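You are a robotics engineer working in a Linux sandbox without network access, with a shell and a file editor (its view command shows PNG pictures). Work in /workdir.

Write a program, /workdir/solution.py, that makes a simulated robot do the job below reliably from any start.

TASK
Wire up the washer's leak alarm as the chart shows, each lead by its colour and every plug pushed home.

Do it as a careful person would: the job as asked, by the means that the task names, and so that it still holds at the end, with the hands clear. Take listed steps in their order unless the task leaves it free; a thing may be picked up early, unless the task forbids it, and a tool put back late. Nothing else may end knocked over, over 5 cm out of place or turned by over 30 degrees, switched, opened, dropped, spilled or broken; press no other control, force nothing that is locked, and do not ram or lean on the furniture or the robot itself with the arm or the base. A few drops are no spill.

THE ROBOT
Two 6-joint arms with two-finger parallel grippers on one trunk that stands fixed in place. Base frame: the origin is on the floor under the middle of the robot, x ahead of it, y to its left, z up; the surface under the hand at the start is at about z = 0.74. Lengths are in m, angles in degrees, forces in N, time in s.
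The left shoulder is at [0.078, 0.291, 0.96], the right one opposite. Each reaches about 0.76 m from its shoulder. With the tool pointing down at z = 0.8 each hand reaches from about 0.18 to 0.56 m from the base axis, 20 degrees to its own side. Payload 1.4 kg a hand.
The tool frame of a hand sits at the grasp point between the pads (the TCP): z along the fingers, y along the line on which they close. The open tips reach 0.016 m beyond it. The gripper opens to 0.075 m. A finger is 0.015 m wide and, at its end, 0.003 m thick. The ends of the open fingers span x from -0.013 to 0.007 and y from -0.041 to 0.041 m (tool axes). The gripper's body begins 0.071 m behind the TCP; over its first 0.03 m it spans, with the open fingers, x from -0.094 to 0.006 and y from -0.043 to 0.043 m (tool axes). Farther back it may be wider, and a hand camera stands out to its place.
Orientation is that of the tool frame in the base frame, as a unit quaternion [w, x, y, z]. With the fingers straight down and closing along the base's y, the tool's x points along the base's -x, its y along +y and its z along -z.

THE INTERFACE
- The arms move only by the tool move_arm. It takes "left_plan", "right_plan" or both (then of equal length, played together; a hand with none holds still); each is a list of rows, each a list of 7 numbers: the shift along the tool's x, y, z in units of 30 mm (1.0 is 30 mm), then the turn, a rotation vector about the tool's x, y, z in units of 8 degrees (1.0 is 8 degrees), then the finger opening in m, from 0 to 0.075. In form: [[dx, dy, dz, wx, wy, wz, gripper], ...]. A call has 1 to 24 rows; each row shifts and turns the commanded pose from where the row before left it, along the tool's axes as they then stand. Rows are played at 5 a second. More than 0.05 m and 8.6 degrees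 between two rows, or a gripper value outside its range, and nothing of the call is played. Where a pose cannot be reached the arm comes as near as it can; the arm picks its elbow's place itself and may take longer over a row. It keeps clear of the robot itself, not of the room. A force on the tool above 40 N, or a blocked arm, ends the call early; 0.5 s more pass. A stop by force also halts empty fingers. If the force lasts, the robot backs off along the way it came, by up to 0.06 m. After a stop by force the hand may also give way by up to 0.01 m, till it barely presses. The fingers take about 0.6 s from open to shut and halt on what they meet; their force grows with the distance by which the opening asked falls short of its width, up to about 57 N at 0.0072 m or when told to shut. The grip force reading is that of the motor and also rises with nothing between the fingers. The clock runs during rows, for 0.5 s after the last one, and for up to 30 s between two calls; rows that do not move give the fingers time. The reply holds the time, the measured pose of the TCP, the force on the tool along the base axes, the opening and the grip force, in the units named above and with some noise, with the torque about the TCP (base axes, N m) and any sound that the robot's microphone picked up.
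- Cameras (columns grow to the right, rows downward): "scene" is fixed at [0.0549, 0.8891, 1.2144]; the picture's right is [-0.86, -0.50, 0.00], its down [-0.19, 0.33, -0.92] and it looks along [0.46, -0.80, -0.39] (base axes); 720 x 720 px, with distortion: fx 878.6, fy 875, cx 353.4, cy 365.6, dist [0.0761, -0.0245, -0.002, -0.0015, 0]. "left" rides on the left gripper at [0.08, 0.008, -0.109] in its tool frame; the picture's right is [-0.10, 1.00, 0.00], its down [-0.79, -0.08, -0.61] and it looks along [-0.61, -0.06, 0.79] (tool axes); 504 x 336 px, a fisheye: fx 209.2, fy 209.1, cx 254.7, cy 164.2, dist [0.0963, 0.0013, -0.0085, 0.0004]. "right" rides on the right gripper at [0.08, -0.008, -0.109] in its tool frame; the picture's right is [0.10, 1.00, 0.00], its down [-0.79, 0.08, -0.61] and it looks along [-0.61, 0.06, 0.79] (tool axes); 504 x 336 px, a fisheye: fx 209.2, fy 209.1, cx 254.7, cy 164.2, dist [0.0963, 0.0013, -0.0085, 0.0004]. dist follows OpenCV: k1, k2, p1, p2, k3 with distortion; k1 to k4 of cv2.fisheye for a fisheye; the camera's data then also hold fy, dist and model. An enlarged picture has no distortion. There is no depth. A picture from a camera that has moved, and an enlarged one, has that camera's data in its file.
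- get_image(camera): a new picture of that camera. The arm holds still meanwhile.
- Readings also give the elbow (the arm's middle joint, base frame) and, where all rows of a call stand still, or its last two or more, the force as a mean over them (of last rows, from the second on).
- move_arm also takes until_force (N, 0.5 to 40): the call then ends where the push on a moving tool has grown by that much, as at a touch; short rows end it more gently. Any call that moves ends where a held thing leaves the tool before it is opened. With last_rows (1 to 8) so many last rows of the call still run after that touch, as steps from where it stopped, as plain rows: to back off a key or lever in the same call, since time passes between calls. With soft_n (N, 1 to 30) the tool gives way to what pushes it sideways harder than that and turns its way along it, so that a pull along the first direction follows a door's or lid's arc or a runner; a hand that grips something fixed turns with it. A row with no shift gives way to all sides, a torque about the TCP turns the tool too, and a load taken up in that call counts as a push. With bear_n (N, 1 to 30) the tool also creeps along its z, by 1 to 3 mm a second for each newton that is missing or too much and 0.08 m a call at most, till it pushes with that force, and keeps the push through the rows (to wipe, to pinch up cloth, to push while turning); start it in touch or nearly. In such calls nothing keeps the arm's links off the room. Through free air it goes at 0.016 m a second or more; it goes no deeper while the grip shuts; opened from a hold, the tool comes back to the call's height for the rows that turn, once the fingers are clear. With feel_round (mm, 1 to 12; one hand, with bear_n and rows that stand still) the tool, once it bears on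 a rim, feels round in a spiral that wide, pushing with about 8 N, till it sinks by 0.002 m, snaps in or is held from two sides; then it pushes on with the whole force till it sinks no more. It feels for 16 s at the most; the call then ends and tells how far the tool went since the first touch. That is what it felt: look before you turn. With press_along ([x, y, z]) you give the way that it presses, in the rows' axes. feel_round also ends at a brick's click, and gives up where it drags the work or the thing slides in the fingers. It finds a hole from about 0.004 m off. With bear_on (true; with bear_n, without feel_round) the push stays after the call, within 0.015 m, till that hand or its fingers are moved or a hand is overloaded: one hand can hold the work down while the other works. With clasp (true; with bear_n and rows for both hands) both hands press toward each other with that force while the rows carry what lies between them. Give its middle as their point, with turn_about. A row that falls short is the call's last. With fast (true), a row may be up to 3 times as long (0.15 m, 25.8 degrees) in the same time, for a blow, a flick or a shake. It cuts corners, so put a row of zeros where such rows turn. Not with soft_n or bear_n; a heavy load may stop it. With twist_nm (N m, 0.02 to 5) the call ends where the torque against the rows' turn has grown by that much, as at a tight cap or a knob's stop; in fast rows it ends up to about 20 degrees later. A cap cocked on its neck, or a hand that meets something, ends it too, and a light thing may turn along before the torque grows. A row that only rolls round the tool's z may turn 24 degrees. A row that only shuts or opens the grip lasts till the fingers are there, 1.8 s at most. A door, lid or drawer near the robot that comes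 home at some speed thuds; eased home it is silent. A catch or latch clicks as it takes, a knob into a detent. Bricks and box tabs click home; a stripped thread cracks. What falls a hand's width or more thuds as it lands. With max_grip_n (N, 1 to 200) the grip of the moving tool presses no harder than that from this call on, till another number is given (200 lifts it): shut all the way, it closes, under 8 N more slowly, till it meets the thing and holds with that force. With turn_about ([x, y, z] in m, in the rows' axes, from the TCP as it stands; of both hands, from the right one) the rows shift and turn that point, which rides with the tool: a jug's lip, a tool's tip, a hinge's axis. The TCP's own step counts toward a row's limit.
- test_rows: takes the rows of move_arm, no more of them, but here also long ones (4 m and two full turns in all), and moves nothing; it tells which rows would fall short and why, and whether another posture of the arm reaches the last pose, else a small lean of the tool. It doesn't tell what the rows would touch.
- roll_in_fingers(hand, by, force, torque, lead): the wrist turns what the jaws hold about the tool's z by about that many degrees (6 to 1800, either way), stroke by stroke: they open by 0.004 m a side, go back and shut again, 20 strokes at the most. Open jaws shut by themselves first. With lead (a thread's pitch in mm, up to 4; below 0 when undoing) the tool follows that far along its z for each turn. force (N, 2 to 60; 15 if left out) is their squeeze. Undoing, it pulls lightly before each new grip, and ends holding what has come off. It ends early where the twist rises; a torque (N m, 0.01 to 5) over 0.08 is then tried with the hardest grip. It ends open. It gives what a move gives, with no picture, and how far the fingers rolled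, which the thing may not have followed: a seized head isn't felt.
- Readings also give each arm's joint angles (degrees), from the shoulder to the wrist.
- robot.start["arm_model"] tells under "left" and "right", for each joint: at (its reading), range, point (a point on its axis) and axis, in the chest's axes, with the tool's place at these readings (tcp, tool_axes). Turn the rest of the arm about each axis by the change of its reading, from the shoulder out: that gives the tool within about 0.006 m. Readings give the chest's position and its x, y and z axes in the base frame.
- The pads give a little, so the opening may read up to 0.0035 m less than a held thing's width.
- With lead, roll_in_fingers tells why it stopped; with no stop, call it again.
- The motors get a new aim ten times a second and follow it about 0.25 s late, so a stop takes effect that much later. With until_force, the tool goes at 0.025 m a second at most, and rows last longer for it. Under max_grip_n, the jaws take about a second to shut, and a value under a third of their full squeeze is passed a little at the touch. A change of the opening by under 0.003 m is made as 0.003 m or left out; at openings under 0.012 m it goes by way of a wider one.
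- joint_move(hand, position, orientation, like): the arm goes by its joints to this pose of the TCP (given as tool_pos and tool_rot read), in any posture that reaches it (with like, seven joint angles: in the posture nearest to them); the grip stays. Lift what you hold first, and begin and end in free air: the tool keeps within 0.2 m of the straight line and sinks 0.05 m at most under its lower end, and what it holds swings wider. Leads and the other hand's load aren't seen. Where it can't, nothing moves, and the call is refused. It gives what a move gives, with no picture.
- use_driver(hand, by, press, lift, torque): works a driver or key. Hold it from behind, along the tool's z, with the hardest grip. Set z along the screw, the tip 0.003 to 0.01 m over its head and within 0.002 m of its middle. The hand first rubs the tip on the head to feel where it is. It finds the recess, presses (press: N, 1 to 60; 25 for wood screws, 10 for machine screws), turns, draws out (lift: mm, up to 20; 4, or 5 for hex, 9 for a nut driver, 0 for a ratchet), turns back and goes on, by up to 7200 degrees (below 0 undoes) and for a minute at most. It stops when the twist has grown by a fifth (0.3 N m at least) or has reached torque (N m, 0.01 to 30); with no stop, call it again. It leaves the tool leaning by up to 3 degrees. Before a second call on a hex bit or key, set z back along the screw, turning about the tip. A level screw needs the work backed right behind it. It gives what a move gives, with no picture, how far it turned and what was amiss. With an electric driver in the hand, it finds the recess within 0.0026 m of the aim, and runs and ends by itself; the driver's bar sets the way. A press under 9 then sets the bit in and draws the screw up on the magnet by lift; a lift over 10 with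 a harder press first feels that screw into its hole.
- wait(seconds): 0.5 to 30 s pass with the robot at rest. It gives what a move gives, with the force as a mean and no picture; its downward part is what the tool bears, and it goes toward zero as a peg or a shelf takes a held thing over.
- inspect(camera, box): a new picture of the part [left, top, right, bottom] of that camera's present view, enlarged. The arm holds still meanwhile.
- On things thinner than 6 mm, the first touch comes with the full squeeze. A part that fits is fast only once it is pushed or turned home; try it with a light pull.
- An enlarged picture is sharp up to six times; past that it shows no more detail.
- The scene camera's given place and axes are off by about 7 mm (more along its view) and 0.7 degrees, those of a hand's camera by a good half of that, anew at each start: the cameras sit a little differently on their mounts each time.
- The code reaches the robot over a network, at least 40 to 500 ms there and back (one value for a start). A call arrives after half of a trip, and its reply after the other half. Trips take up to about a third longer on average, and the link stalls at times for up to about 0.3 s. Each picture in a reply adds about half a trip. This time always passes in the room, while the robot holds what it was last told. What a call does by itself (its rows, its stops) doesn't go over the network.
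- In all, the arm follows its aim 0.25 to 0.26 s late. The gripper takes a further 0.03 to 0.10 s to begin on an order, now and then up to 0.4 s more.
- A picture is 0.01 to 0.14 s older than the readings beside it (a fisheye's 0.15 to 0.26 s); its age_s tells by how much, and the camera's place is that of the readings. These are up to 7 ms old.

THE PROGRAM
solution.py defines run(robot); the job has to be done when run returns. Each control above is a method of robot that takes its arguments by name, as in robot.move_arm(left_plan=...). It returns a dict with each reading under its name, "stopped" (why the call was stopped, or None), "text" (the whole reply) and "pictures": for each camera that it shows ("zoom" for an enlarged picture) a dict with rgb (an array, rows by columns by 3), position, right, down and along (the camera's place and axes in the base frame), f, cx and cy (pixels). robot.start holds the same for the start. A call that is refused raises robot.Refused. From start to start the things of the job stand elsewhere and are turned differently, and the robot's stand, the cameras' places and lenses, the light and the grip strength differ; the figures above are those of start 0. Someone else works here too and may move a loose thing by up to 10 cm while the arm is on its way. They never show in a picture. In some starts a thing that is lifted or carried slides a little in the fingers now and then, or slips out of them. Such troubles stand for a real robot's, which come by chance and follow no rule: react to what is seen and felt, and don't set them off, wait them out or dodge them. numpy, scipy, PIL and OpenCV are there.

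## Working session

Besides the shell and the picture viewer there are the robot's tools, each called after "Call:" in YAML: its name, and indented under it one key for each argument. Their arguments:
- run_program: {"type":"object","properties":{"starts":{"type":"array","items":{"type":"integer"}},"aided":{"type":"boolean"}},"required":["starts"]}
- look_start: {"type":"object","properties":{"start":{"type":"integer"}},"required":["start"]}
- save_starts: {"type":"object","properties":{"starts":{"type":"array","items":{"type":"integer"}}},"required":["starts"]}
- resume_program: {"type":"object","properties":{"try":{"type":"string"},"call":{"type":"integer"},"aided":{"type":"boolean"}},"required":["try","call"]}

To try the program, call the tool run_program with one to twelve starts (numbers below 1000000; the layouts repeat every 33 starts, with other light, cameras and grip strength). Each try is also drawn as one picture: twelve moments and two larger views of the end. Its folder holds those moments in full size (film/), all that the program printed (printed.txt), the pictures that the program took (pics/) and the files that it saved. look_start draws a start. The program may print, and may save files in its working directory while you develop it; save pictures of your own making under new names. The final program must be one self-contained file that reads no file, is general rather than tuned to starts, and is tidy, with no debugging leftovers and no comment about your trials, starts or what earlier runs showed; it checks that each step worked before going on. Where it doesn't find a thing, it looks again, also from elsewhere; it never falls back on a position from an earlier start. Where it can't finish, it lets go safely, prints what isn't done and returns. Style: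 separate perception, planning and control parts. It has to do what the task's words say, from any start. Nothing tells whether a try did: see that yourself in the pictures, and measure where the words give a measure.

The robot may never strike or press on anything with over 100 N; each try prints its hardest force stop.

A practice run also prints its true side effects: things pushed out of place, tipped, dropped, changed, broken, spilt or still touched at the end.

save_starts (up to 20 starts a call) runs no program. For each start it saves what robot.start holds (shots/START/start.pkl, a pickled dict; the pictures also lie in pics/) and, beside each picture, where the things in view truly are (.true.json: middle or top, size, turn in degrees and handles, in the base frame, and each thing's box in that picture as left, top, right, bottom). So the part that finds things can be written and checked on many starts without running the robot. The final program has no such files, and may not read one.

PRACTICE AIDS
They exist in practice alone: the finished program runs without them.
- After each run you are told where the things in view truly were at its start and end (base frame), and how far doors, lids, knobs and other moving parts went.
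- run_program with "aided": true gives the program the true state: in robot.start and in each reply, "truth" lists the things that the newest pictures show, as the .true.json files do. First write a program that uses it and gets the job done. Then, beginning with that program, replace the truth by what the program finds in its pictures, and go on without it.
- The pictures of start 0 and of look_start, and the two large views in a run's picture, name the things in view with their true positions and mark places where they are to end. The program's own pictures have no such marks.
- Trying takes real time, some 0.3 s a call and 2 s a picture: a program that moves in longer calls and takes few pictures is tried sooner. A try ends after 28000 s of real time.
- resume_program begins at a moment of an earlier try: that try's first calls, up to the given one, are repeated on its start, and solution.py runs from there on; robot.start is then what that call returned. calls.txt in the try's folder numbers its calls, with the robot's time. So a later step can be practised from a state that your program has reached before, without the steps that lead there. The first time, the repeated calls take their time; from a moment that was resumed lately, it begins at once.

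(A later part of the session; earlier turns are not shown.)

View /workdir/view/sc0.png

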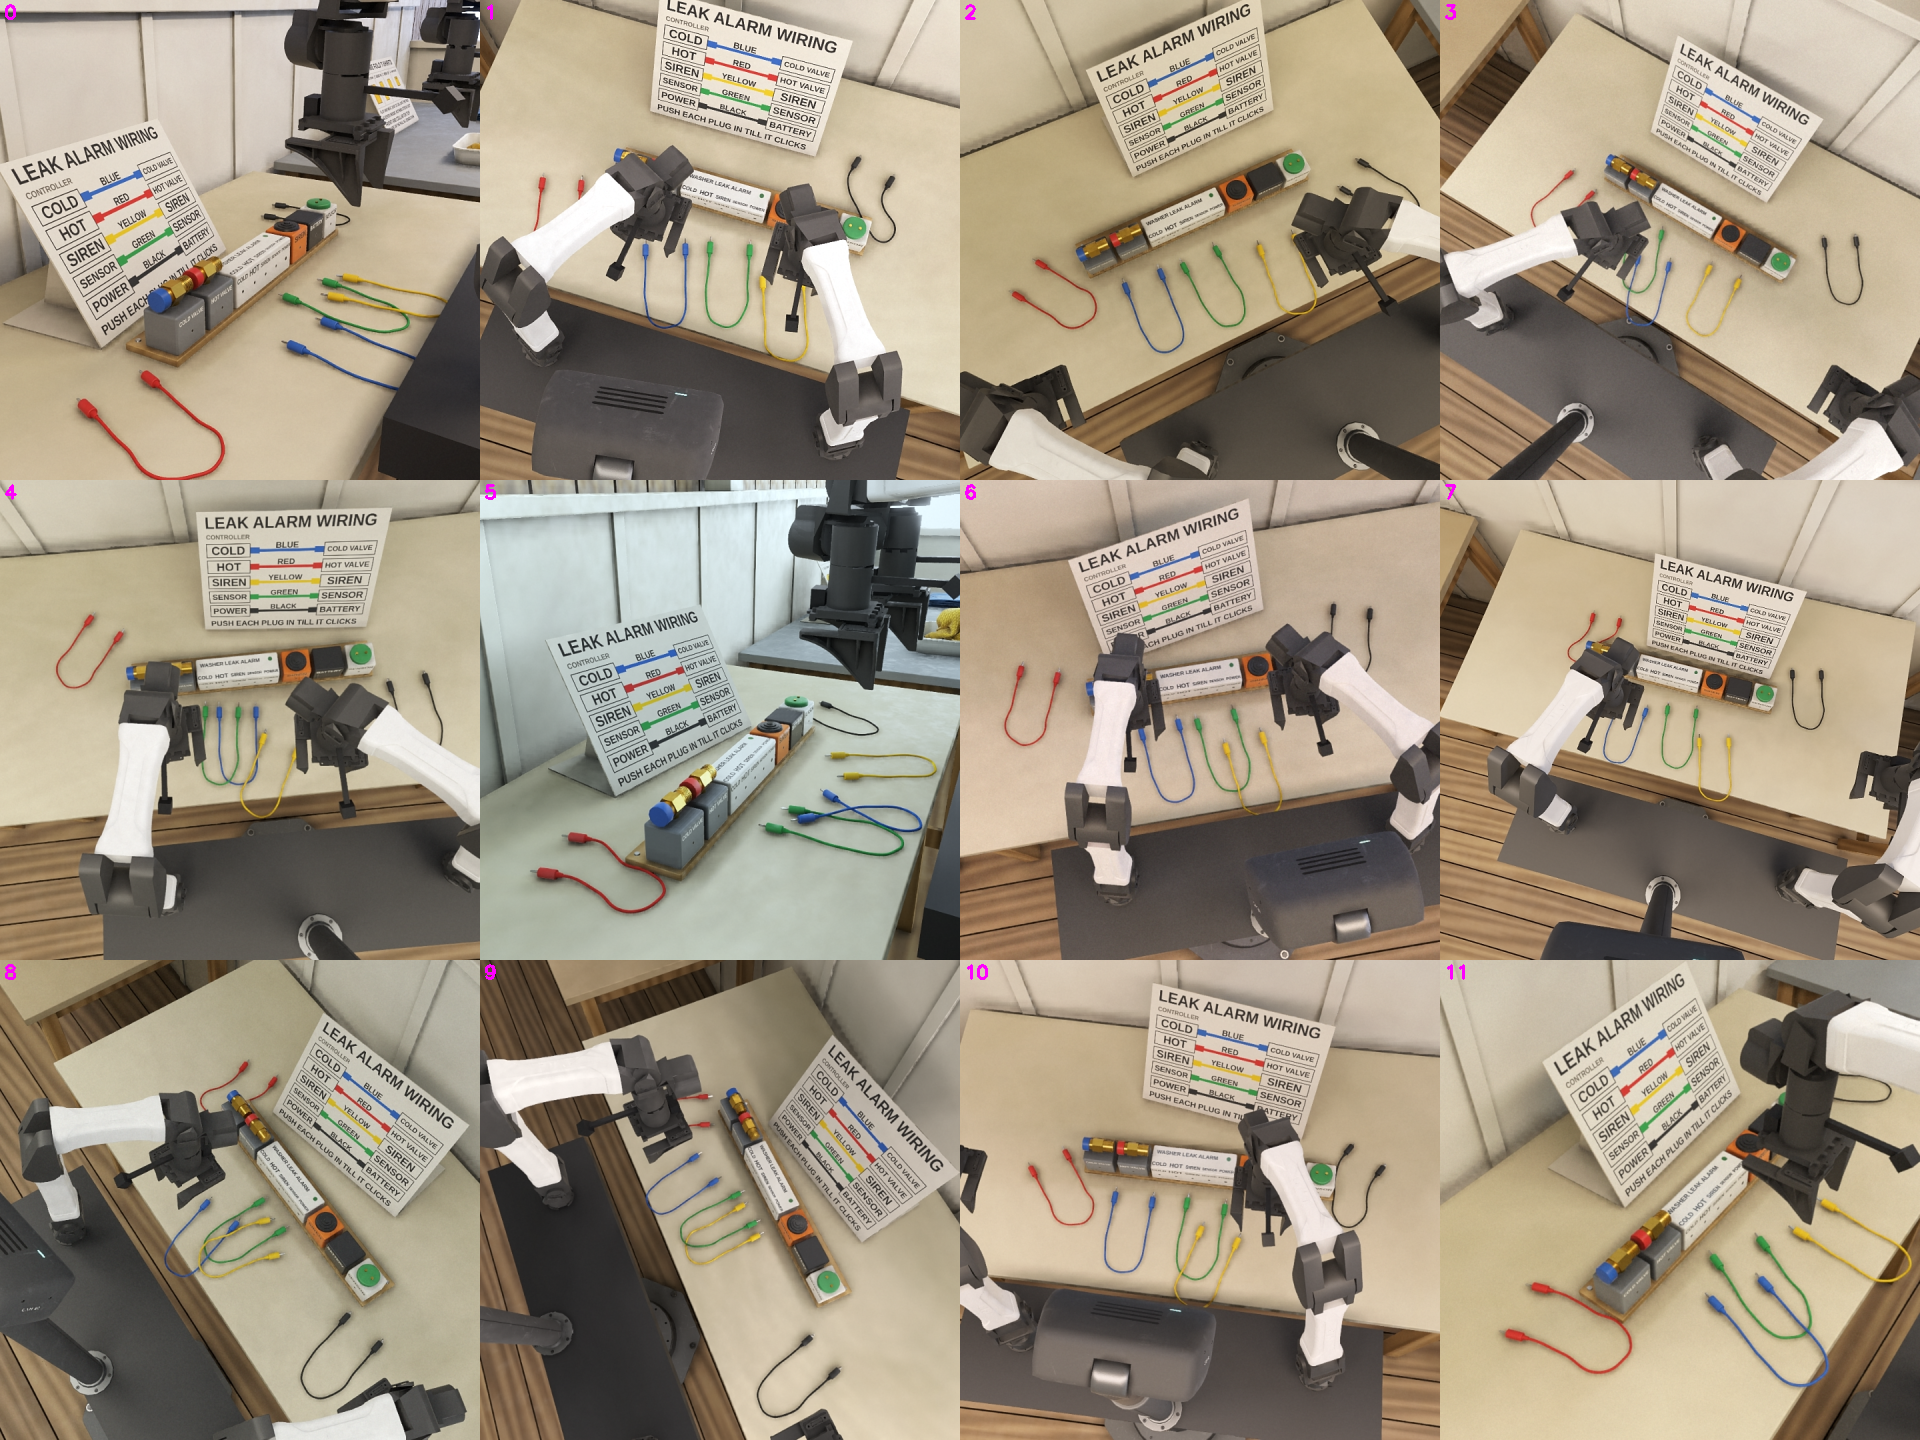

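View /workdir/view/sc1.png

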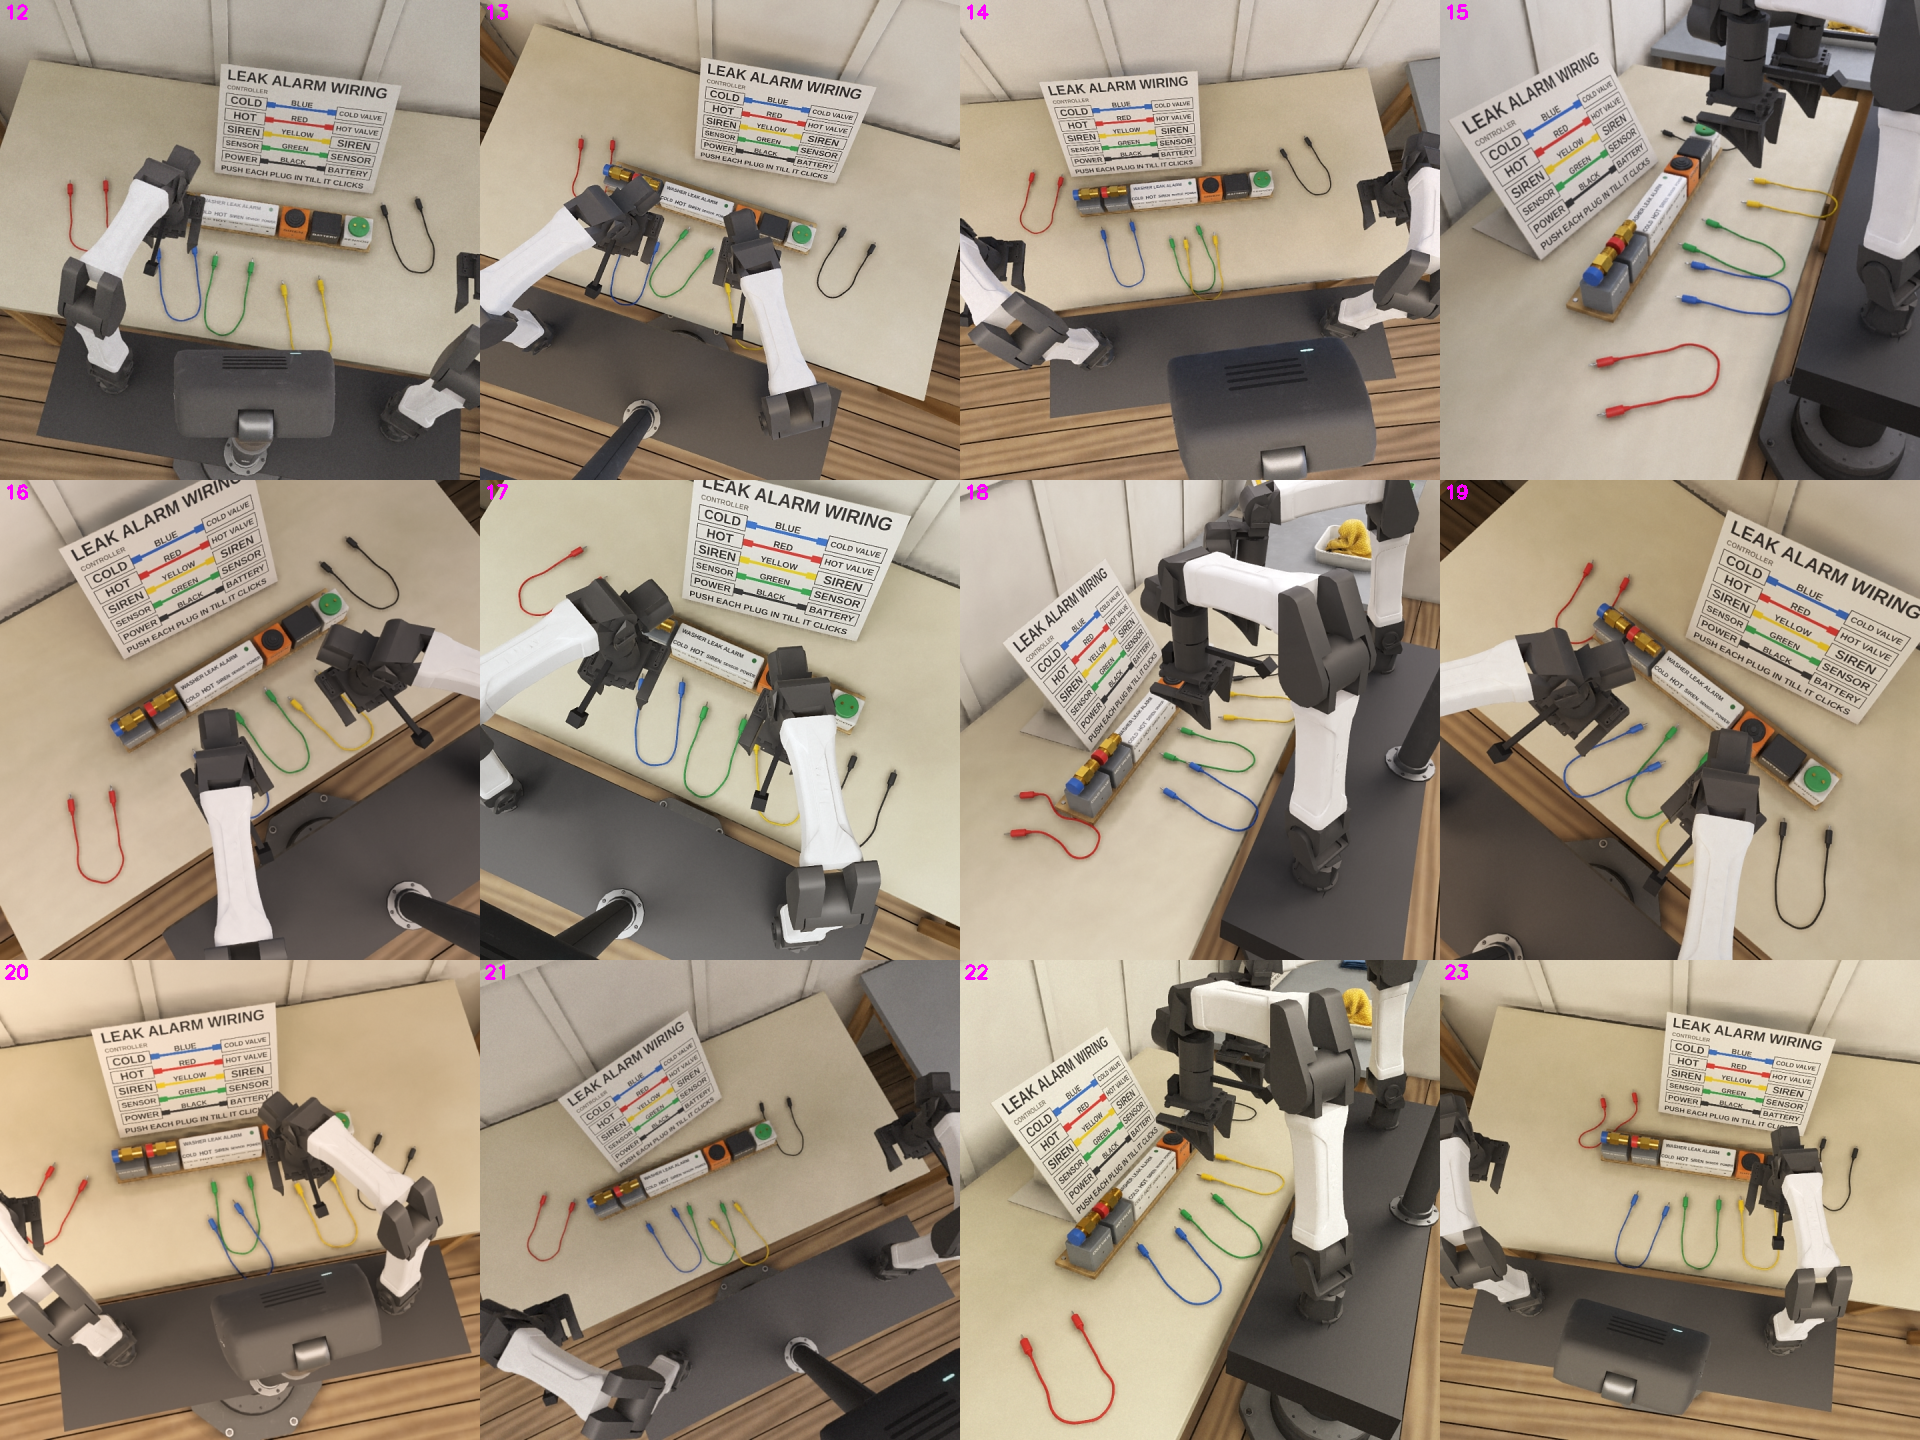

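View /workdir/view/sc2.png

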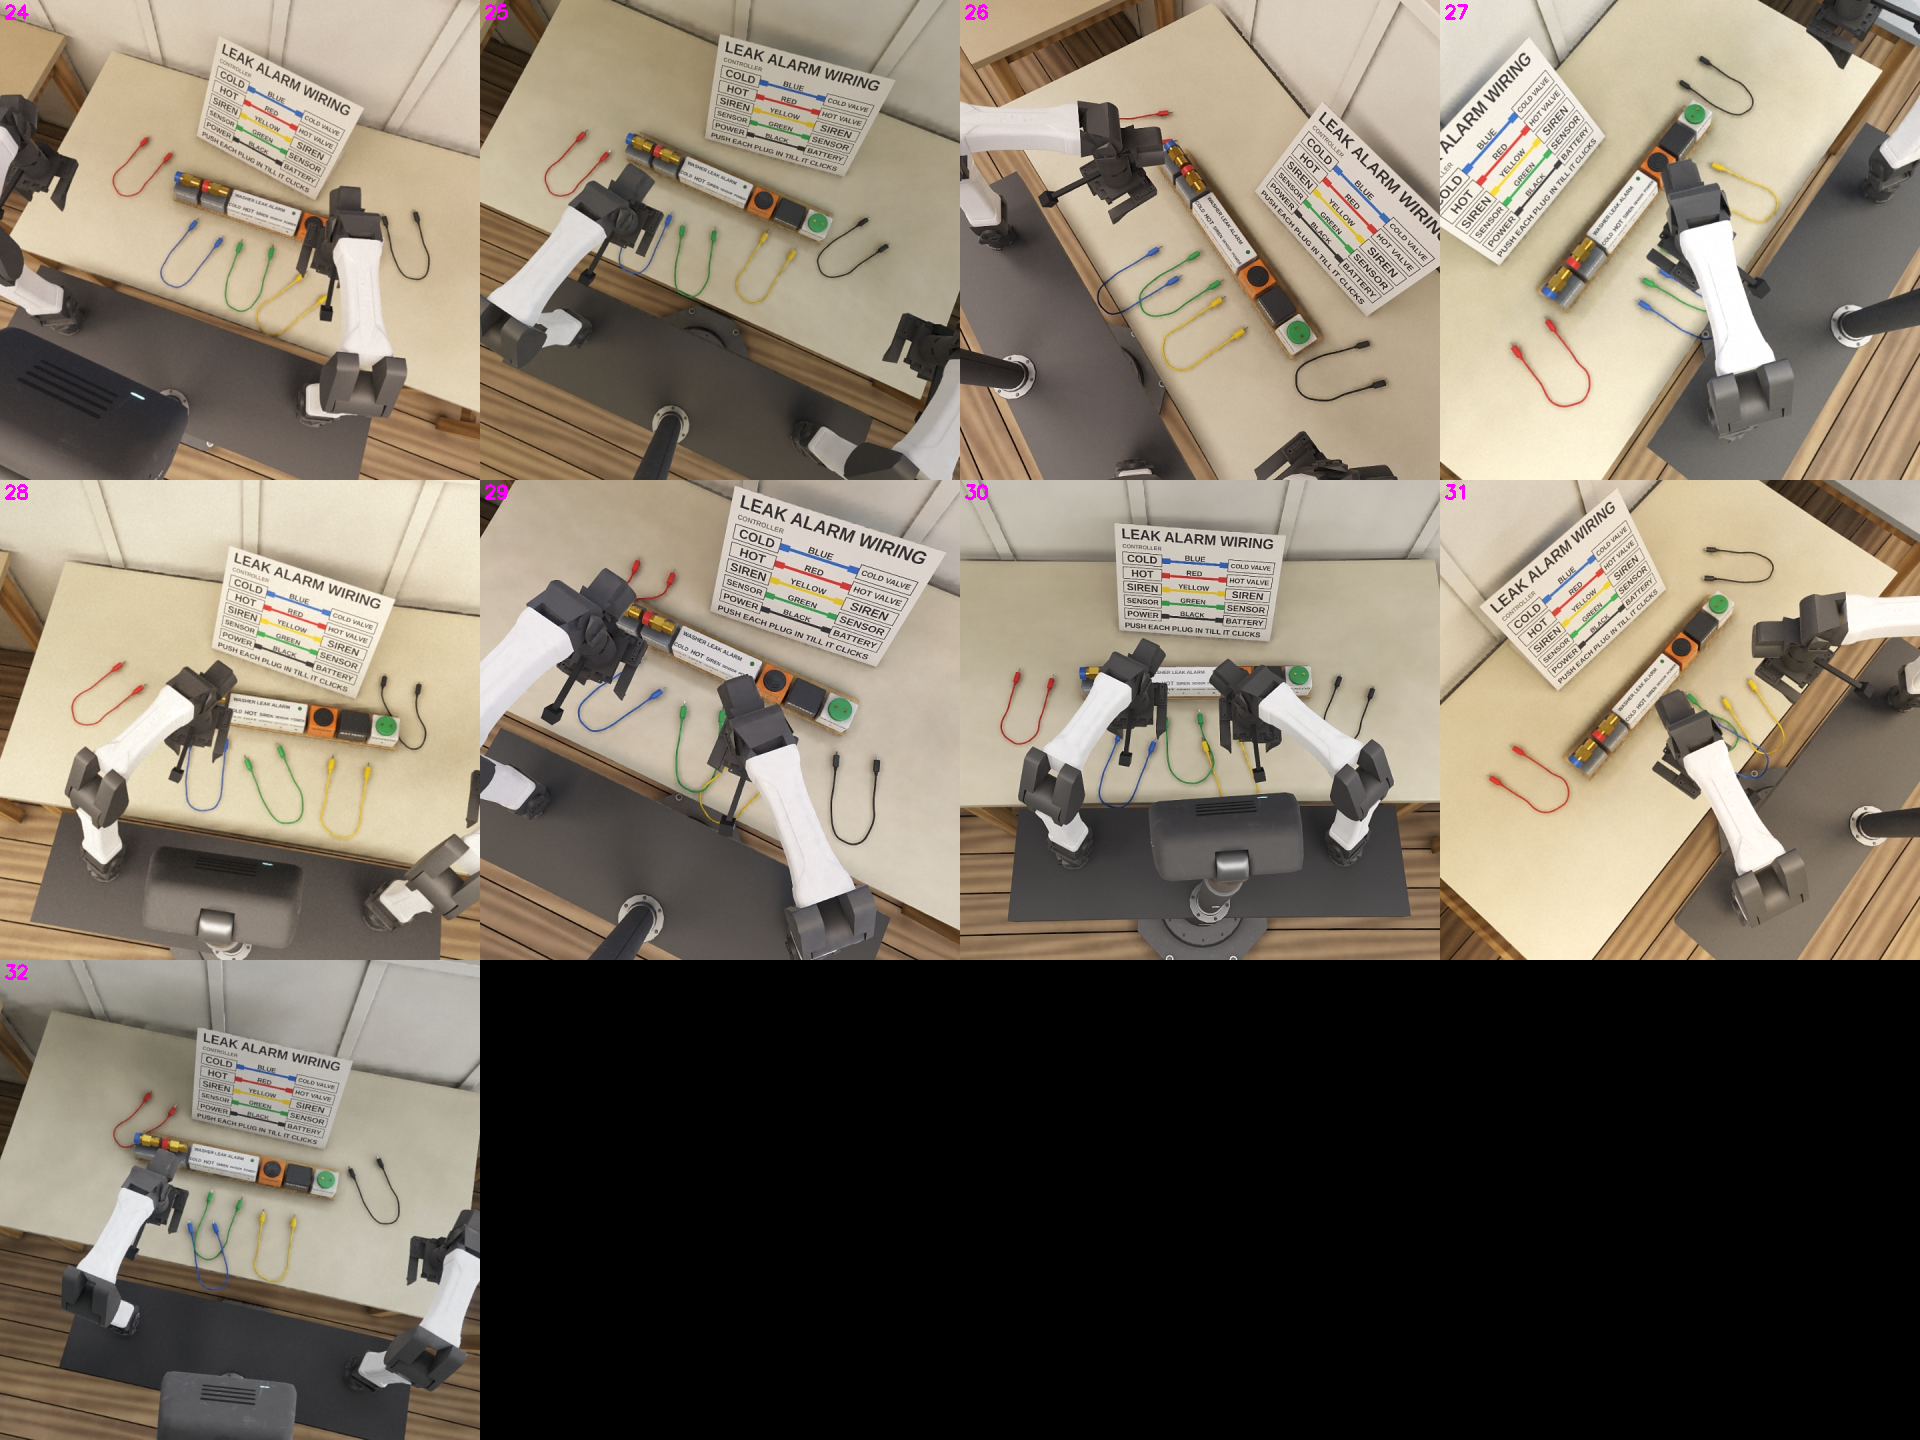

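```bash
cd /workdir; python3 -c "
import json,numpy as np
for i in range(33):
    seen={}
    for c in ['scene','left','right']:
        for t in json.load(open(f'shots/{i}/pics/000_{c}.true.json'))['things']:
            seen[(t['name'],tuple(t['centre']))]=t
    print(i,' | '.join(f\"{k[0][:3]} {k[1][0]:.2f},{k[1][1]:.2f},{int(k[1][2]*1000)},{t['yaw']+90:.0f}\" for k,t in sorted(seen.items()) if 'plug' in k[0]), set(k[0] for k in seen if 'plug' not in k[0] and 'lead' not in k[0]) or '')
"
```

```text
0 bla 0.66,-0.30,747,11 | bla 0.68,-0.39,747,11 | blu 0.34,0.11,747,-9 | blu 0.36,0.20,747,-9 | gre 0.40,-0.03,747,-6 | gre 0.43,0.07,747,-13 | red 0.49,0.37,747,-18 | red 0.52,0.46,747,-18 | yel 0.37,0.02,747,7 | yel 0.37,-0.07,747,5 
1 bla 0.68,-0.30,747,-16 | bla 0.70,-0.21,747,-16 | blu 0.35,0.20,747,18 | blu 0.38,0.11,747,18 | gre 0.40,0.06,747,13 | gre 0.42,-0.03,747,13 | red 0.43,0.48,747,13 | red 0.45,0.40,747,13 | yel 0.35,-0.08,747,19 | yel 0.39,-0.17,747,19 
2 bla 0.46,-0.30,747,31 | bla 0.51,-0.38,747,31 | blu 0.47,0.21,747,-3 | blu 0.47,0.30,747,-3 | gre 0.46,0.15,747,3 | gre 0.46,0.06,747,3 | red 0.56,0.55,747,34 | red 0.62,0.47,747,34 | yel 0.41,-0.13,747,-8 | yel 0.42,-0.04,747,-8 
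3 bla 0.70,-0.33,747,34 | bla 0.75,-0.41,747,34 | blu 0.38,0.11,747,18 | blu 0.41,0.02,747,18 | gre 0.44,0.17,747,21 | gre 0.48,0.09,747,21 | red 0.47,0.33,747,-13 | red 0.49,0.42,747,-13 | yel 0.46,-0.09,747,5 | yel 0.47,-0.18,747,5 
4 bla 0.50,-0.27,747,7 | bla 0.51,-0.36,747,7 | blu 0.47,0.07,747,-6 | blu 0.48,0.16,747,-4 | gre 0.47,0.11,747,-10 | gre 0.48,0.20,747,-7 | red 0.71,0.40,747,-36 | red 0.76,0.48,747,-36 | yel 0.35,-0.02,747,-28 | yel 0.40,0.06,747,-24 
5 bla 0.50,-0.39,747,-25 | bla 0.54,-0.31,747,-25 | blu 0.36,0.06,747,148 | blu 0.38,0.15,747,223 | gre 0.40,0.13,747,12 | gre 0.41,0.20,747,4 | red 0.66,0.45,747,13 | red 0.68,0.36,747,13 | yel 0.35,-0.03,747,31 | yel 0.40,-0.11,747,31 
6 bla 0.63,-0.40,747,-18 | bla 0.66,-0.32,747,-18 | blu 0.42,0.21,747,6 | blu 0.42,0.12,747,6 | gre 0.42,0.07,747,5 | gre 0.43,-0.02,747,5 | red 0.59,0.40,747,-20 | red 0.63,0.48,747,-20 | yel 0.35,0.02,747,6 | yel 0.36,-0.07,747,6 
7 bla 0.68,-0.22,747,14 | bla 0.70,-0.31,747,14 | blu 0.43,0.20,747,-2 | blu 0.44,0.29,747,-2 | gre 0.46,0.14,747,8 | gre 0.47,0.04,747,8 | red 0.71,0.47,747,4 | red 0.71,0.38,747,4 | yel 0.39,0.01,747,16 | yel 0.41,-0.08,747,16 
8 bla 0.48,-0.18,747,13 | bla 0.50,-0.27,747,13 | blu 0.37,0.23,747,18 | blu 0.40,0.15,747,18 | gre 0.48,0.07,747,-1 | gre 0.48,0.16,747,-1 | red 0.68,0.52,747,24 | red 0.71,0.44,747,24 | yel 0.43,0.03,747,-20 | yel 0.47,0.12,747,-20 
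9 bla 0.47,-0.24,747,15 | bla 0.49,-0.33,747,15 | blu 0.41,0.32,747,13 | blu 0.43,0.23,747,13 | gre 0.47,0.17,747,3 | gre 0.48,0.07,747,2 | red 0.48,0.40,747,-20 | red 0.52,0.48,747,-20 | yel 0.47,0.13,747,8 | yel 0.47,0.04,747,4 
10 bla 0.57,-0.45,747,-31 | bla 0.62,-0.37,747,-32 | blu 0.42,0.10,747,-1 | blu 0.43,0.19,747,-1 | gre 0.43,-0.08,747,-3 | gre 0.43,0.01,747,-3 | red 0.47,0.40,747,36 | red 0.52,0.33,747,36 | yel 0.35,-0.12,747,-16 | yel 0.37,-0.03,747,-15 
11 bla 0.59,-0.27,747,28 | bla 0.63,-0.35,747,28 | blu 0.39,0.22,747,-20 | blu 0.44,0.31,747,-15 | gre 0.44,0.15,747,-26 | gre 0.48,0.23,747,-25 | red 0.65,0.54,747,21 | red 0.68,0.46,747,21 | yel 0.39,0.00,747,-4 | yel 0.40,0.09,747,-4 
12 bla 0.60,-0.26,747,20 | bla 0.64,-0.35,747,20 | blu 0.40,0.29,747,17 | blu 0.42,0.20,747,17 | gre 0.40,0.05,747,-1 | gre 0.40,0.14,747,-1 | red 0.54,0.55,747,15 | red 0.56,0.47,747,15 | yel 0.35,-0.04,747,17 | yel 0.38,-0.12,747,17 
13 bla 0.55,-0.45,747,-13 | bla 0.57,-0.36,747,-13 | blu 0.37,0.22,747,3 | blu 0.37,0.13,747,3 | gre 0.40,-0.02,747,-21 | gre 0.43,0.07,747,-21 | red 0.60,0.45,747,16 | red 0.62,0.36,747,16 | yel 0.33,-0.10,747,27 | yel 0.37,-0.18,747,27 
14 bla 0.63,-0.29,747,21 | bla 0.66,-0.38,747,21 | blu 0.42,0.31,747,10 | blu 0.43,0.22,747,10 | gre 0.37,0.10,747,9 | gre 0.40,0.01,747,15 | red 0.61,0.43,747,-15 | red 0.63,0.52,747,-15 | yel 0.36,0.06,747,4 | yel 0.36,-0.04,747,2 
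15 bla 0.62,-0.34,747,-15 | bla 0.64,-0.25,747,-15 | blu 0.38,0.28,747,8 | blu 0.39,0.19,747,5 | gre 0.41,0.06,747,-11 | gre 0.43,0.14,747,-7 | red 0.40,0.53,747,37 | red 0.46,0.46,747,37 | yel 0.35,-0.04,747,6 | yel 0.36,-0.13,747,6 
16 bla 0.67,-0.32,747,13 | bla 0.69,-0.41,747,13 | blu 0.44,0.20,747,0 | blu 0.44,0.10,747,0 | gre 0.47,0.07,747,4 | gre 0.47,-0.03,747,4 | red 0.47,0.40,747,-21 | red 0.50,0.49,747,-21 | yel 0.42,-0.06,747,13 | yel 0.44,-0.15,747,13 
17 bla 0.43,-0.31,747,1 | bla 0.43,-0.40,747,1 | blu 0.40,0.19,747,19 | blu 0.43,0.10,747,19 | gre 0.40,0.03,747,6 | gre 0.41,-0.06,747,6 | red 0.58,0.39,747,-32 | red 0.63,0.47,747,-32 | yel 0.38,-0.10,747,26 | yel 0.42,-0.18,747,26 
18 bla 0.40,-0.24,747,38 | bla 0.45,-0.31,747,38 | blu 0.36,0.10,747,-11 | blu 0.38,0.19,747,-11 | gre 0.43,0.10,747,1 | gre 0.43,0.01,747,1 | red 0.60,0.40,747,31 | red 0.65,0.33,747,31 | yel 0.36,-0.08,747,22 | yel 0.39,-0.17,747,22 {'wiring chart'}
19 bla 0.46,-0.26,747,30 | bla 0.51,-0.33,747,30 | blu 0.39,0.03,747,-25 | blu 0.43,0.11,747,-25 | gre 0.47,0.05,747,1 | gre 0.48,-0.04,747,1 | red 0.66,0.45,747,16 | red 0.68,0.36,747,16 | yel 0.44,-0.17,747,-7 | yel 0.45,-0.08,747,-7 
20 bla 0.43,-0.47,747,-35 | bla 0.48,-0.40,747,-35 | blu 0.34,0.06,747,16 | blu 0.36,-0.01,747,22 | gre 0.43,-0.05,747,2 | gre 0.43,0.04,747,0 | red 0.49,0.36,747,-33 | red 0.54,0.44,747,-33 | yel 0.39,-0.17,747,12 | yel 0.41,-0.26,747,12 
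21 bla 0.65,-0.34,747,-14 | bla 0.67,-0.25,747,-14 | blu 0.45,0.24,747,8 | blu 0.46,0.15,747,8 | gre 0.41,0.01,747,-3 | gre 0.45,0.11,747,-6 | red 0.61,0.44,747,-38 | red 0.67,0.51,747,-38 | yel 0.38,0.06,747,16 | yel 0.40,-0.03,747,12 
22 bla 0.58,-0.33,747,8 | bla 0.59,-0.42,747,8 | blu 0.39,0.14,747,-33 | blu 0.43,0.22,747,-33 | gre 0.36,0.00,747,-29 | gre 0.40,0.08,747,-29 | red 0.45,0.42,747,-32 | red 0.50,0.50,747,-32 | yel 0.41,-0.06,747,1 | yel 0.42,-0.15,747,1 {'wiring chart'}
23 bla 0.61,-0.48,747,-10 | bla 0.63,-0.39,747,-10 | blu 0.36,0.02,747,-12 | blu 0.38,0.11,747,-12 | gre 0.40,-0.03,747,4 | gre 0.41,-0.12,747,4 | red 0.66,0.25,747,20 | red 0.69,0.16,747,20 | yel 0.41,-0.18,747,11 | yel 0.43,-0.27,747,11 
24 bla 0.62,-0.38,747,27 | bla 0.67,-0.46,747,27 | blu 0.40,0.05,747,-16 | blu 0.43,0.14,747,-16 | gre 0.41,-0.01,747,0 | gre 0.42,-0.10,747,4 | red 0.61,0.29,747,-16 | red 0.64,0.38,747,-16 | yel 0.34,-0.28,747,-34 | yel 0.38,-0.20,747,-32 
25 bla 0.59,-0.35,747,-32 | bla 0.64,-0.27,747,-32 | blu 0.42,0.33,747,2 | blu 0.42,0.24,747,2 | gre 0.41,0.19,747,16 | gre 0.43,0.10,747,16 | red 0.52,0.49,747,-17 | red 0.55,0.57,747,-17 | yel 0.47,-0.12,747,-8 | yel 0.49,-0.03,747,-8 
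26 bla 0.62,-0.43,747,-17 | bla 0.65,-0.35,747,-17 | blu 0.35,0.12,747,1 | blu 0.35,0.03,747,0 | gre 0.43,0.06,747,0 | gre 0.43,-0.04,747,0 | red 0.55,0.37,747,-24 | red 0.58,0.46,747,-24 | yel 0.41,-0.08,747,2 | yel 0.41,-0.17,747,2 
27 bla 0.61,-0.43,747,-1 | bla 0.61,-0.34,747,-1 | blu 0.35,0.20,747,3 | blu 0.35,0.11,747,2 | gre 0.37,0.16,747,7 | gre 0.38,0.07,747,7 | red 0.50,0.37,747,-16 | red 0.52,0.46,747,-16 | yel 0.39,-0.10,747,10 | yel 0.41,-0.19,747,10 
28 bla 0.67,-0.38,747,-6 | bla 0.67,-0.29,747,-6 | blu 0.42,0.19,747,5 | blu 0.43,0.10,747,5 | gre 0.38,0.03,747,32 | gre 0.43,-0.04,747,32 | red 0.55,0.36,747,-39 | red 0.60,0.43,747,-39 | yel 0.41,-0.27,747,-3 | yel 0.42,-0.18,747,-3 
29 bla 0.42,-0.24,747,18 | bla 0.45,-0.33,747,18 | blu 0.39,0.20,747,-29 | blu 0.43,0.28,747,-29 | gre 0.38,0.13,747,18 | gre 0.41,0.04,747,17 | red 0.66,0.39,747,5 | red 0.66,0.30,747,5 | yel 0.34,-0.13,747,-18 | yel 0.36,-0.05,747,-20 
30 bla 0.49,-0.45,747,-23 | bla 0.53,-0.36,747,-23 | blu 0.35,0.14,747,-20 | blu 0.38,0.22,747,-20 | gre 0.42,0.10,747,5 | gre 0.42,0.01,747,5 | red 0.53,0.41,747,-12 | red 0.55,0.50,747,-12 | yel 0.35,0.00,747,18 | yel 0.38,-0.09,747,18 
31 bla 0.66,-0.33,747,35 | bla 0.71,-0.40,747,35 | blu 0.37,0.09,747,11 | blu 0.39,0.00,748,10 | gre 0.47,-0.01,747,-7 | gre 0.48,0.08,747,-6 | red 0.72,0.47,747,6 | red 0.73,0.38,747,6 | yel 0.37,-0.15,747,-20 | yel 0.39,-0.06,747,-21 
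32 bla 0.63,-0.22,747,33 | bla 0.68,-0.30,747,33 | blu 0.36,0.21,747,25 | blu 0.38,0.14,747,31 | gre 0.46,0.09,747,-9 | gre 0.47,0.18,747,-4 | red 0.71,0.35,747,-18 | red 0.74,0.44,747,-18 | yel 0.44,0.01,747,3 | yel 0.44,-0.08,747,3 
```

```bash
cd /workdir; cat > dev/x_base.py <<'E'
import numpy as np, cv2, pickle, time
from scipy.spatial.transform import Rotation as Rot
np.set_printoptions(precision=4, suppress=True, linewidth=160)
def quatR(q): return Rot.from_quat([q[1],q[2],q[3],q[0]]).as_matrix()
def toolR(yaw,tilt):
    p,t=np.radians(yaw),np.radians(tilt)
    z=np.array([np.sin(t)*np.cos(p),np.sin(t)*np.sin(p),-np.cos(t)]); y=np.array([-np.sin(p),np.cos(p),0])
    return np.column_stack([np.cross(y,z),y,z])
class Arm:
    def __init__(s,robot,side):
        s.r,s.side=robot,side; s.upd(robot.start); s.cp,s.cR=s.p.copy(),s.R.copy(); s.g=robot.start[side+'_gripper_width']; s.g=min(s.g,.075)
    def upd(s,o):
        s.o=o; s.p=np.array(o[s.side+'_tool_pos']); s.R=quatR(o[s.side+'_tool_rot']); s.F=np.array(o[s.side+'_wrist_force'])
    def rows(s,p,R,step=.03,n=None):
        rv=Rot.from_matrix(s.cR.T@R).as_rotvec()
        n=n or max(1,int(np.ceil(max(np.linalg.norm(p-s.cp)/step,np.degrees(np.linalg.norm(rv))/7))))
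        out=[];Rk=s.cR
        for k in range(n):
            out.append([*(Rk.T@(p-s.cp)/n/.03),*(np.degrees(rv)/n/8),s.g]); Rk=Rk@Rot.from_rotvec(rv/n).as_matrix()
        return [[float(v) for v in r] for r in out]
    def go(s,p,R=None,g=None,step=.03,n=None,still=0,**kw):
        p=np.array(p,float); R=s.cR if R is None else R
        if g is not None: s.g=g
        rows=s.rows(p,R,step,n)+[[0,0,0,0,0,0,s.g]]*still
        for i in range(0,len(rows),24):
            o=s.r.move_arm(**{s.side+'_plan':rows[i:i+24]},**kw); s.upd(o)
        s.cp,s.cR=p,R
        print(f"{s.side} t={o['clock']:.1f} cmd",p,'err mm',((s.p-p)*1000).round(1),'rot',np.degrees(Rot.from_matrix(s.R@R.T).as_rotvec()).round(2),'F',s.F,'w',o[s.side+'_gripper_width'],o[s.side+'_gripper_force'],'stop',o['stopped'],list(o.get('pictures',{})))
        return o
LOG={}
def keep(name,o): 
    LOG[name]=o; pickle.dump(LOG,open('log.pkl','wb')); return o
E
cat dev/x_base.py > solution.py; cat >> solution.py <<'E'
def run(robot):
    print([a for a in dir(robot) if not a.startswith('_')])
    L=Arm(robot,'left')
    o=L.go([.36,.15,.92],toolR(0,20)); print(o['text']); print(o.keys())
    o=keep('a',robot.get_image(camera='left')); print(o['text']); print(o.keys())
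    o=L.go([.42,.15,.80],toolR(0,25),g=.02)
    keep('b',robot.get_image(camera='left'))
    o=keep('c',robot.inspect(camera='left',box=[170,90,340,220])); print(o['text']); print({k:(v if k!='rgb' else v.shape) for k,v in o['pictures']['zoom'].items()})
    o=keep('d',robot.inspect(camera='left',box=[0,0,504,336])); print({k:(v if k!='rgb' else v.shape) for k,v in o['pictures']['zoom'].items()})
    o=keep('e',robot.inspect(camera='left',box=[210,120,290,200])); print({k:(v if k!='rgb' else v.shape) for k,v in o['pictures']['zoom'].items()})
    o=keep('f',robot.inspect(camera='scene',box=[200,300,530,540])); print({k:(v if k!='rgb' else v.shape) for k,v in o['pictures']['zoom'].items()})
    o=keep('g',robot.inspect(camera='scene',box=[105,545,255,640]))
    o=keep('h',robot.inspect(camera='scene',box=[400,100,620,330]))
    for k in range(4): L.go(L.cp)
    for k in range(6): L.go(L.cp+[0,.001,0])
    for k in range(6): L.go(L.cp+[0,-.001,0])
    for k in range(6): L.go(L.cp+[0,0,.001])
    for k in range(6): L.go(L.cp+[0,0,-.001])
    for k in range(6): L.go(L.cp+[.001,0,0])
    for k in range(6): L.go(L.cp+[-.001,0,0])
E
```

```text
(no output)
```

Call:
run_program:
  starts: [0]

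```text
start 0: the program ran to its end; ended at 46 s after 50 calls; force stops 0; side effects: none; picture: runs/004_start0/film.png
truly, at the start (base frame, m): blue lead middle [0.24, 0.174, 0.743]; blue plug middle [0.358, 0.201, 0.747], turned -99.0 degrees; blue plug middle [0.343, 0.111, 0.747], turned -99.0 degrees; red lead middle [0.402, 0.45, 0.743]; red plug middle [0.523, 0.459, 0.747], turned -108.0 degrees; red plug middle [0.494, 0.372, 0.747], turned -108.0 degrees; yellow lead middle [0.26, -0.032, 0.744]; yellow plug middle [0.369, 0.02, 0.747], turned -83.0 degrees; yellow plug middle [0.374, -0.065, 0.747], turned -85.0 degrees; green lead middle [0.307, 0.041, 0.743]; green plug middle [0.433, 0.065, 0.747], turned -103.0 degrees; green plug middle [0.398, -0.027, 0.747], turned -96.0 degrees; black lead middle [0.562, -0.363, 0.743]; black plug middle [0.661, -0.297, 0.747], turned -79.0 degrees; black plug middle [0.678, -0.388, 0.747], turned -79.0 degrees
truly, at the end (base frame, m): blue lead middle [0.24, 0.174, 0.743]; blue plug middle [0.358, 0.201, 0.747], turned -99.0 degrees; blue plug middle [0.343, 0.111, 0.747], turned -99.0 degrees; red lead middle [0.402, 0.45, 0.743]; red plug middle [0.523, 0.459, 0.747], turned -108.0 degrees; red plug middle [0.494, 0.372, 0.747], turned -108.0 degrees; yellow lead middle [0.26, -0.032, 0.744]; yellow plug middle [0.369, 0.02, 0.747], turned -83.0 degrees; yellow plug middle [0.374, -0.065, 0.747], turned -85.0 degrees; green lead middle [0.307, 0.041, 0.743]; green plug middle [0.433, 0.065, 0.747], turned -103.0 degrees; green plug middle [0.398, -0.027, 0.747], turned -96.0 degrees; black lead middle [0.562, -0.363, 0.743]; black plug middle [0.661, -0.297, 0.747], turned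 -79.0 degrees; black plug middle [0.678, -0.388, 0.747], turned -79.0 degrees; wiring chart middle [0.721, 0.144, 0.873], turned -84.0 degrees
 0.805] err mm [-0.5  0.7 -1.5] rot [-0.22  0.18 -0.05] F [-0.4  0.7  0.3] w 0.02 0.0 stop None []
left t=27.9 cmd [0.42  0.15  0.806] err mm [-1.2  0.9 -2.7] rot [-0.11  0.29 -0.02] F [-0.3  0.4  0. ] w 0.02 0.1 stop None []
left t=29.1 cmd [0.42  0.15  0.805] err mm [-1.1  1.  -1.7] rot [-0.11  0.29 -0.02] F [-0.4  0.5 -0.5] w 0.02 0.1 stop None []
left t=30.1 cmd [0.42  0.15  0.804] err mm [-1.   0.8 -0.7] rot [-0.11  0.29 -0.02] F [-0.9  0.3 -0.1] w 0.02 0.0 stop None []
left t=31.1 cmd [0.42  0.15  0.803] err mm [-1.1  0.7  0.4] rot [-0.11  0.29 -0.02] F [ 0.  1. -1.] w 0.02 0.0 stop None []
left t=32.0 cmd [0.42  0.15  0.802] err mm [-1.2  0.6  1.3] rot [-0.11  0.29 -0.02] F [0.3 0.1 0.2] w 0.02 0.1 stop None []
left t=33.0 cmd [0.42  0.15  0.801] err mm [-1.1  0.7  2.3] rot [-0.11  0.29 -0.02] F [-0.4  1.1  0.9] w 0.02 0.1 stop None []
left t=33.9 cmd [0.42 0.15 0.8 ] err mm [-0.8  0.6  3.3] rot [-0.22  0.18 -0.05] F [-1.1  0.1  0.7] w 0.02 0.1 stop None []
left t=34.9 cmd [0.421 0.15  0.8  ] err mm [-1.7  0.6  3.3] rot [-0.22  0.18 -0.05] F [-0.6 -0.3  0.6] w 0.02 0.0 stop None []
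left t=35.9 cmd [0.422 0.15  0.8  ] err mm [-2.9  0.8  2.4] rot [-0.11  0.29 -0.02] F [-0.8  1.1  0.1] w 0.02 0.0 stop None []
left t=36.8 cmd [0.423 0.15  0.8  ] err mm [-3.2  0.7  2.4] rot [-0.11  0.29 -0.02] F [-1.3  0.7 -0.4] w 0.02 0.0 stop None []
left t=37.8 cmd [0.424 0.15  0.8  ] err mm [-2.7  0.8  1.8] rot [-0.14  0.29  0.09] F [-2.2  0.4  1.4] w 0.02 0.0 stop None []
left t=38.8 cmd [0.425 0.15  0.8  ] err mm [-3.5  1.   1.9] rot [-0.14  0.29  0.09] F [-0.8  0.7  0.4] w 0.02 0.1 stop None []
left t=39.8 cmd [0.426 0.15  0.8  ] err mm [-2.4  0.   2.7] rot [-0.14  0.18  0.09] F [-1.7  0.1  0.5] w 0.02 0.1 stop None []
left t=40.7 cmd [0.425 0.15  0.8  ] err mm [-1.4 -0.1  2.8] rot [-0.14  0.18  0.09] F [-1.1  0.8  0.8] w 0.02 0.2 stop None []
left t=41.7 cmd [0.424 0.15  0.8  ] err mm [-0.5 -0.3  2.7] rot [-0.14  0.18  0.09] F [-0.1  1.4 -0.1] w 0.02 0.0 stop None []
left t=42.7 cmd [0.423 0.15  0.8  ] err mm [ 0.7 -1.   2.7] rot [-0.11  0.18 -0.02] F [ 0.1  1.3 -0.2] w 0.02 0.1 stop None []
left t=43.7 cmd [0.422 0.15  0.8  ] err mm [ 1.4 -1.5  2.9] rot [-0.22  0.04 -0.05] F [ 1.2 -0.6  0.4] w 0.02 0.0 stop None []
left t=44.6 cmd [0.421 0.15  0.8  ] err mm [ 1.3 -0.7  2.2] rot [-0.22  0.18 -0.05] F [ 0.2 -1.  -0.1] w 0.02 0.0 stop None []
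left t=45.6 cmd [0.42 0.15 0.8 ] err mm [ 0.3 -0.2  0.6] rot [ 0.02  0.4  -0.11] F [ 0.1 -0.6  1.3] w 0.02 0.2 stop None []
```

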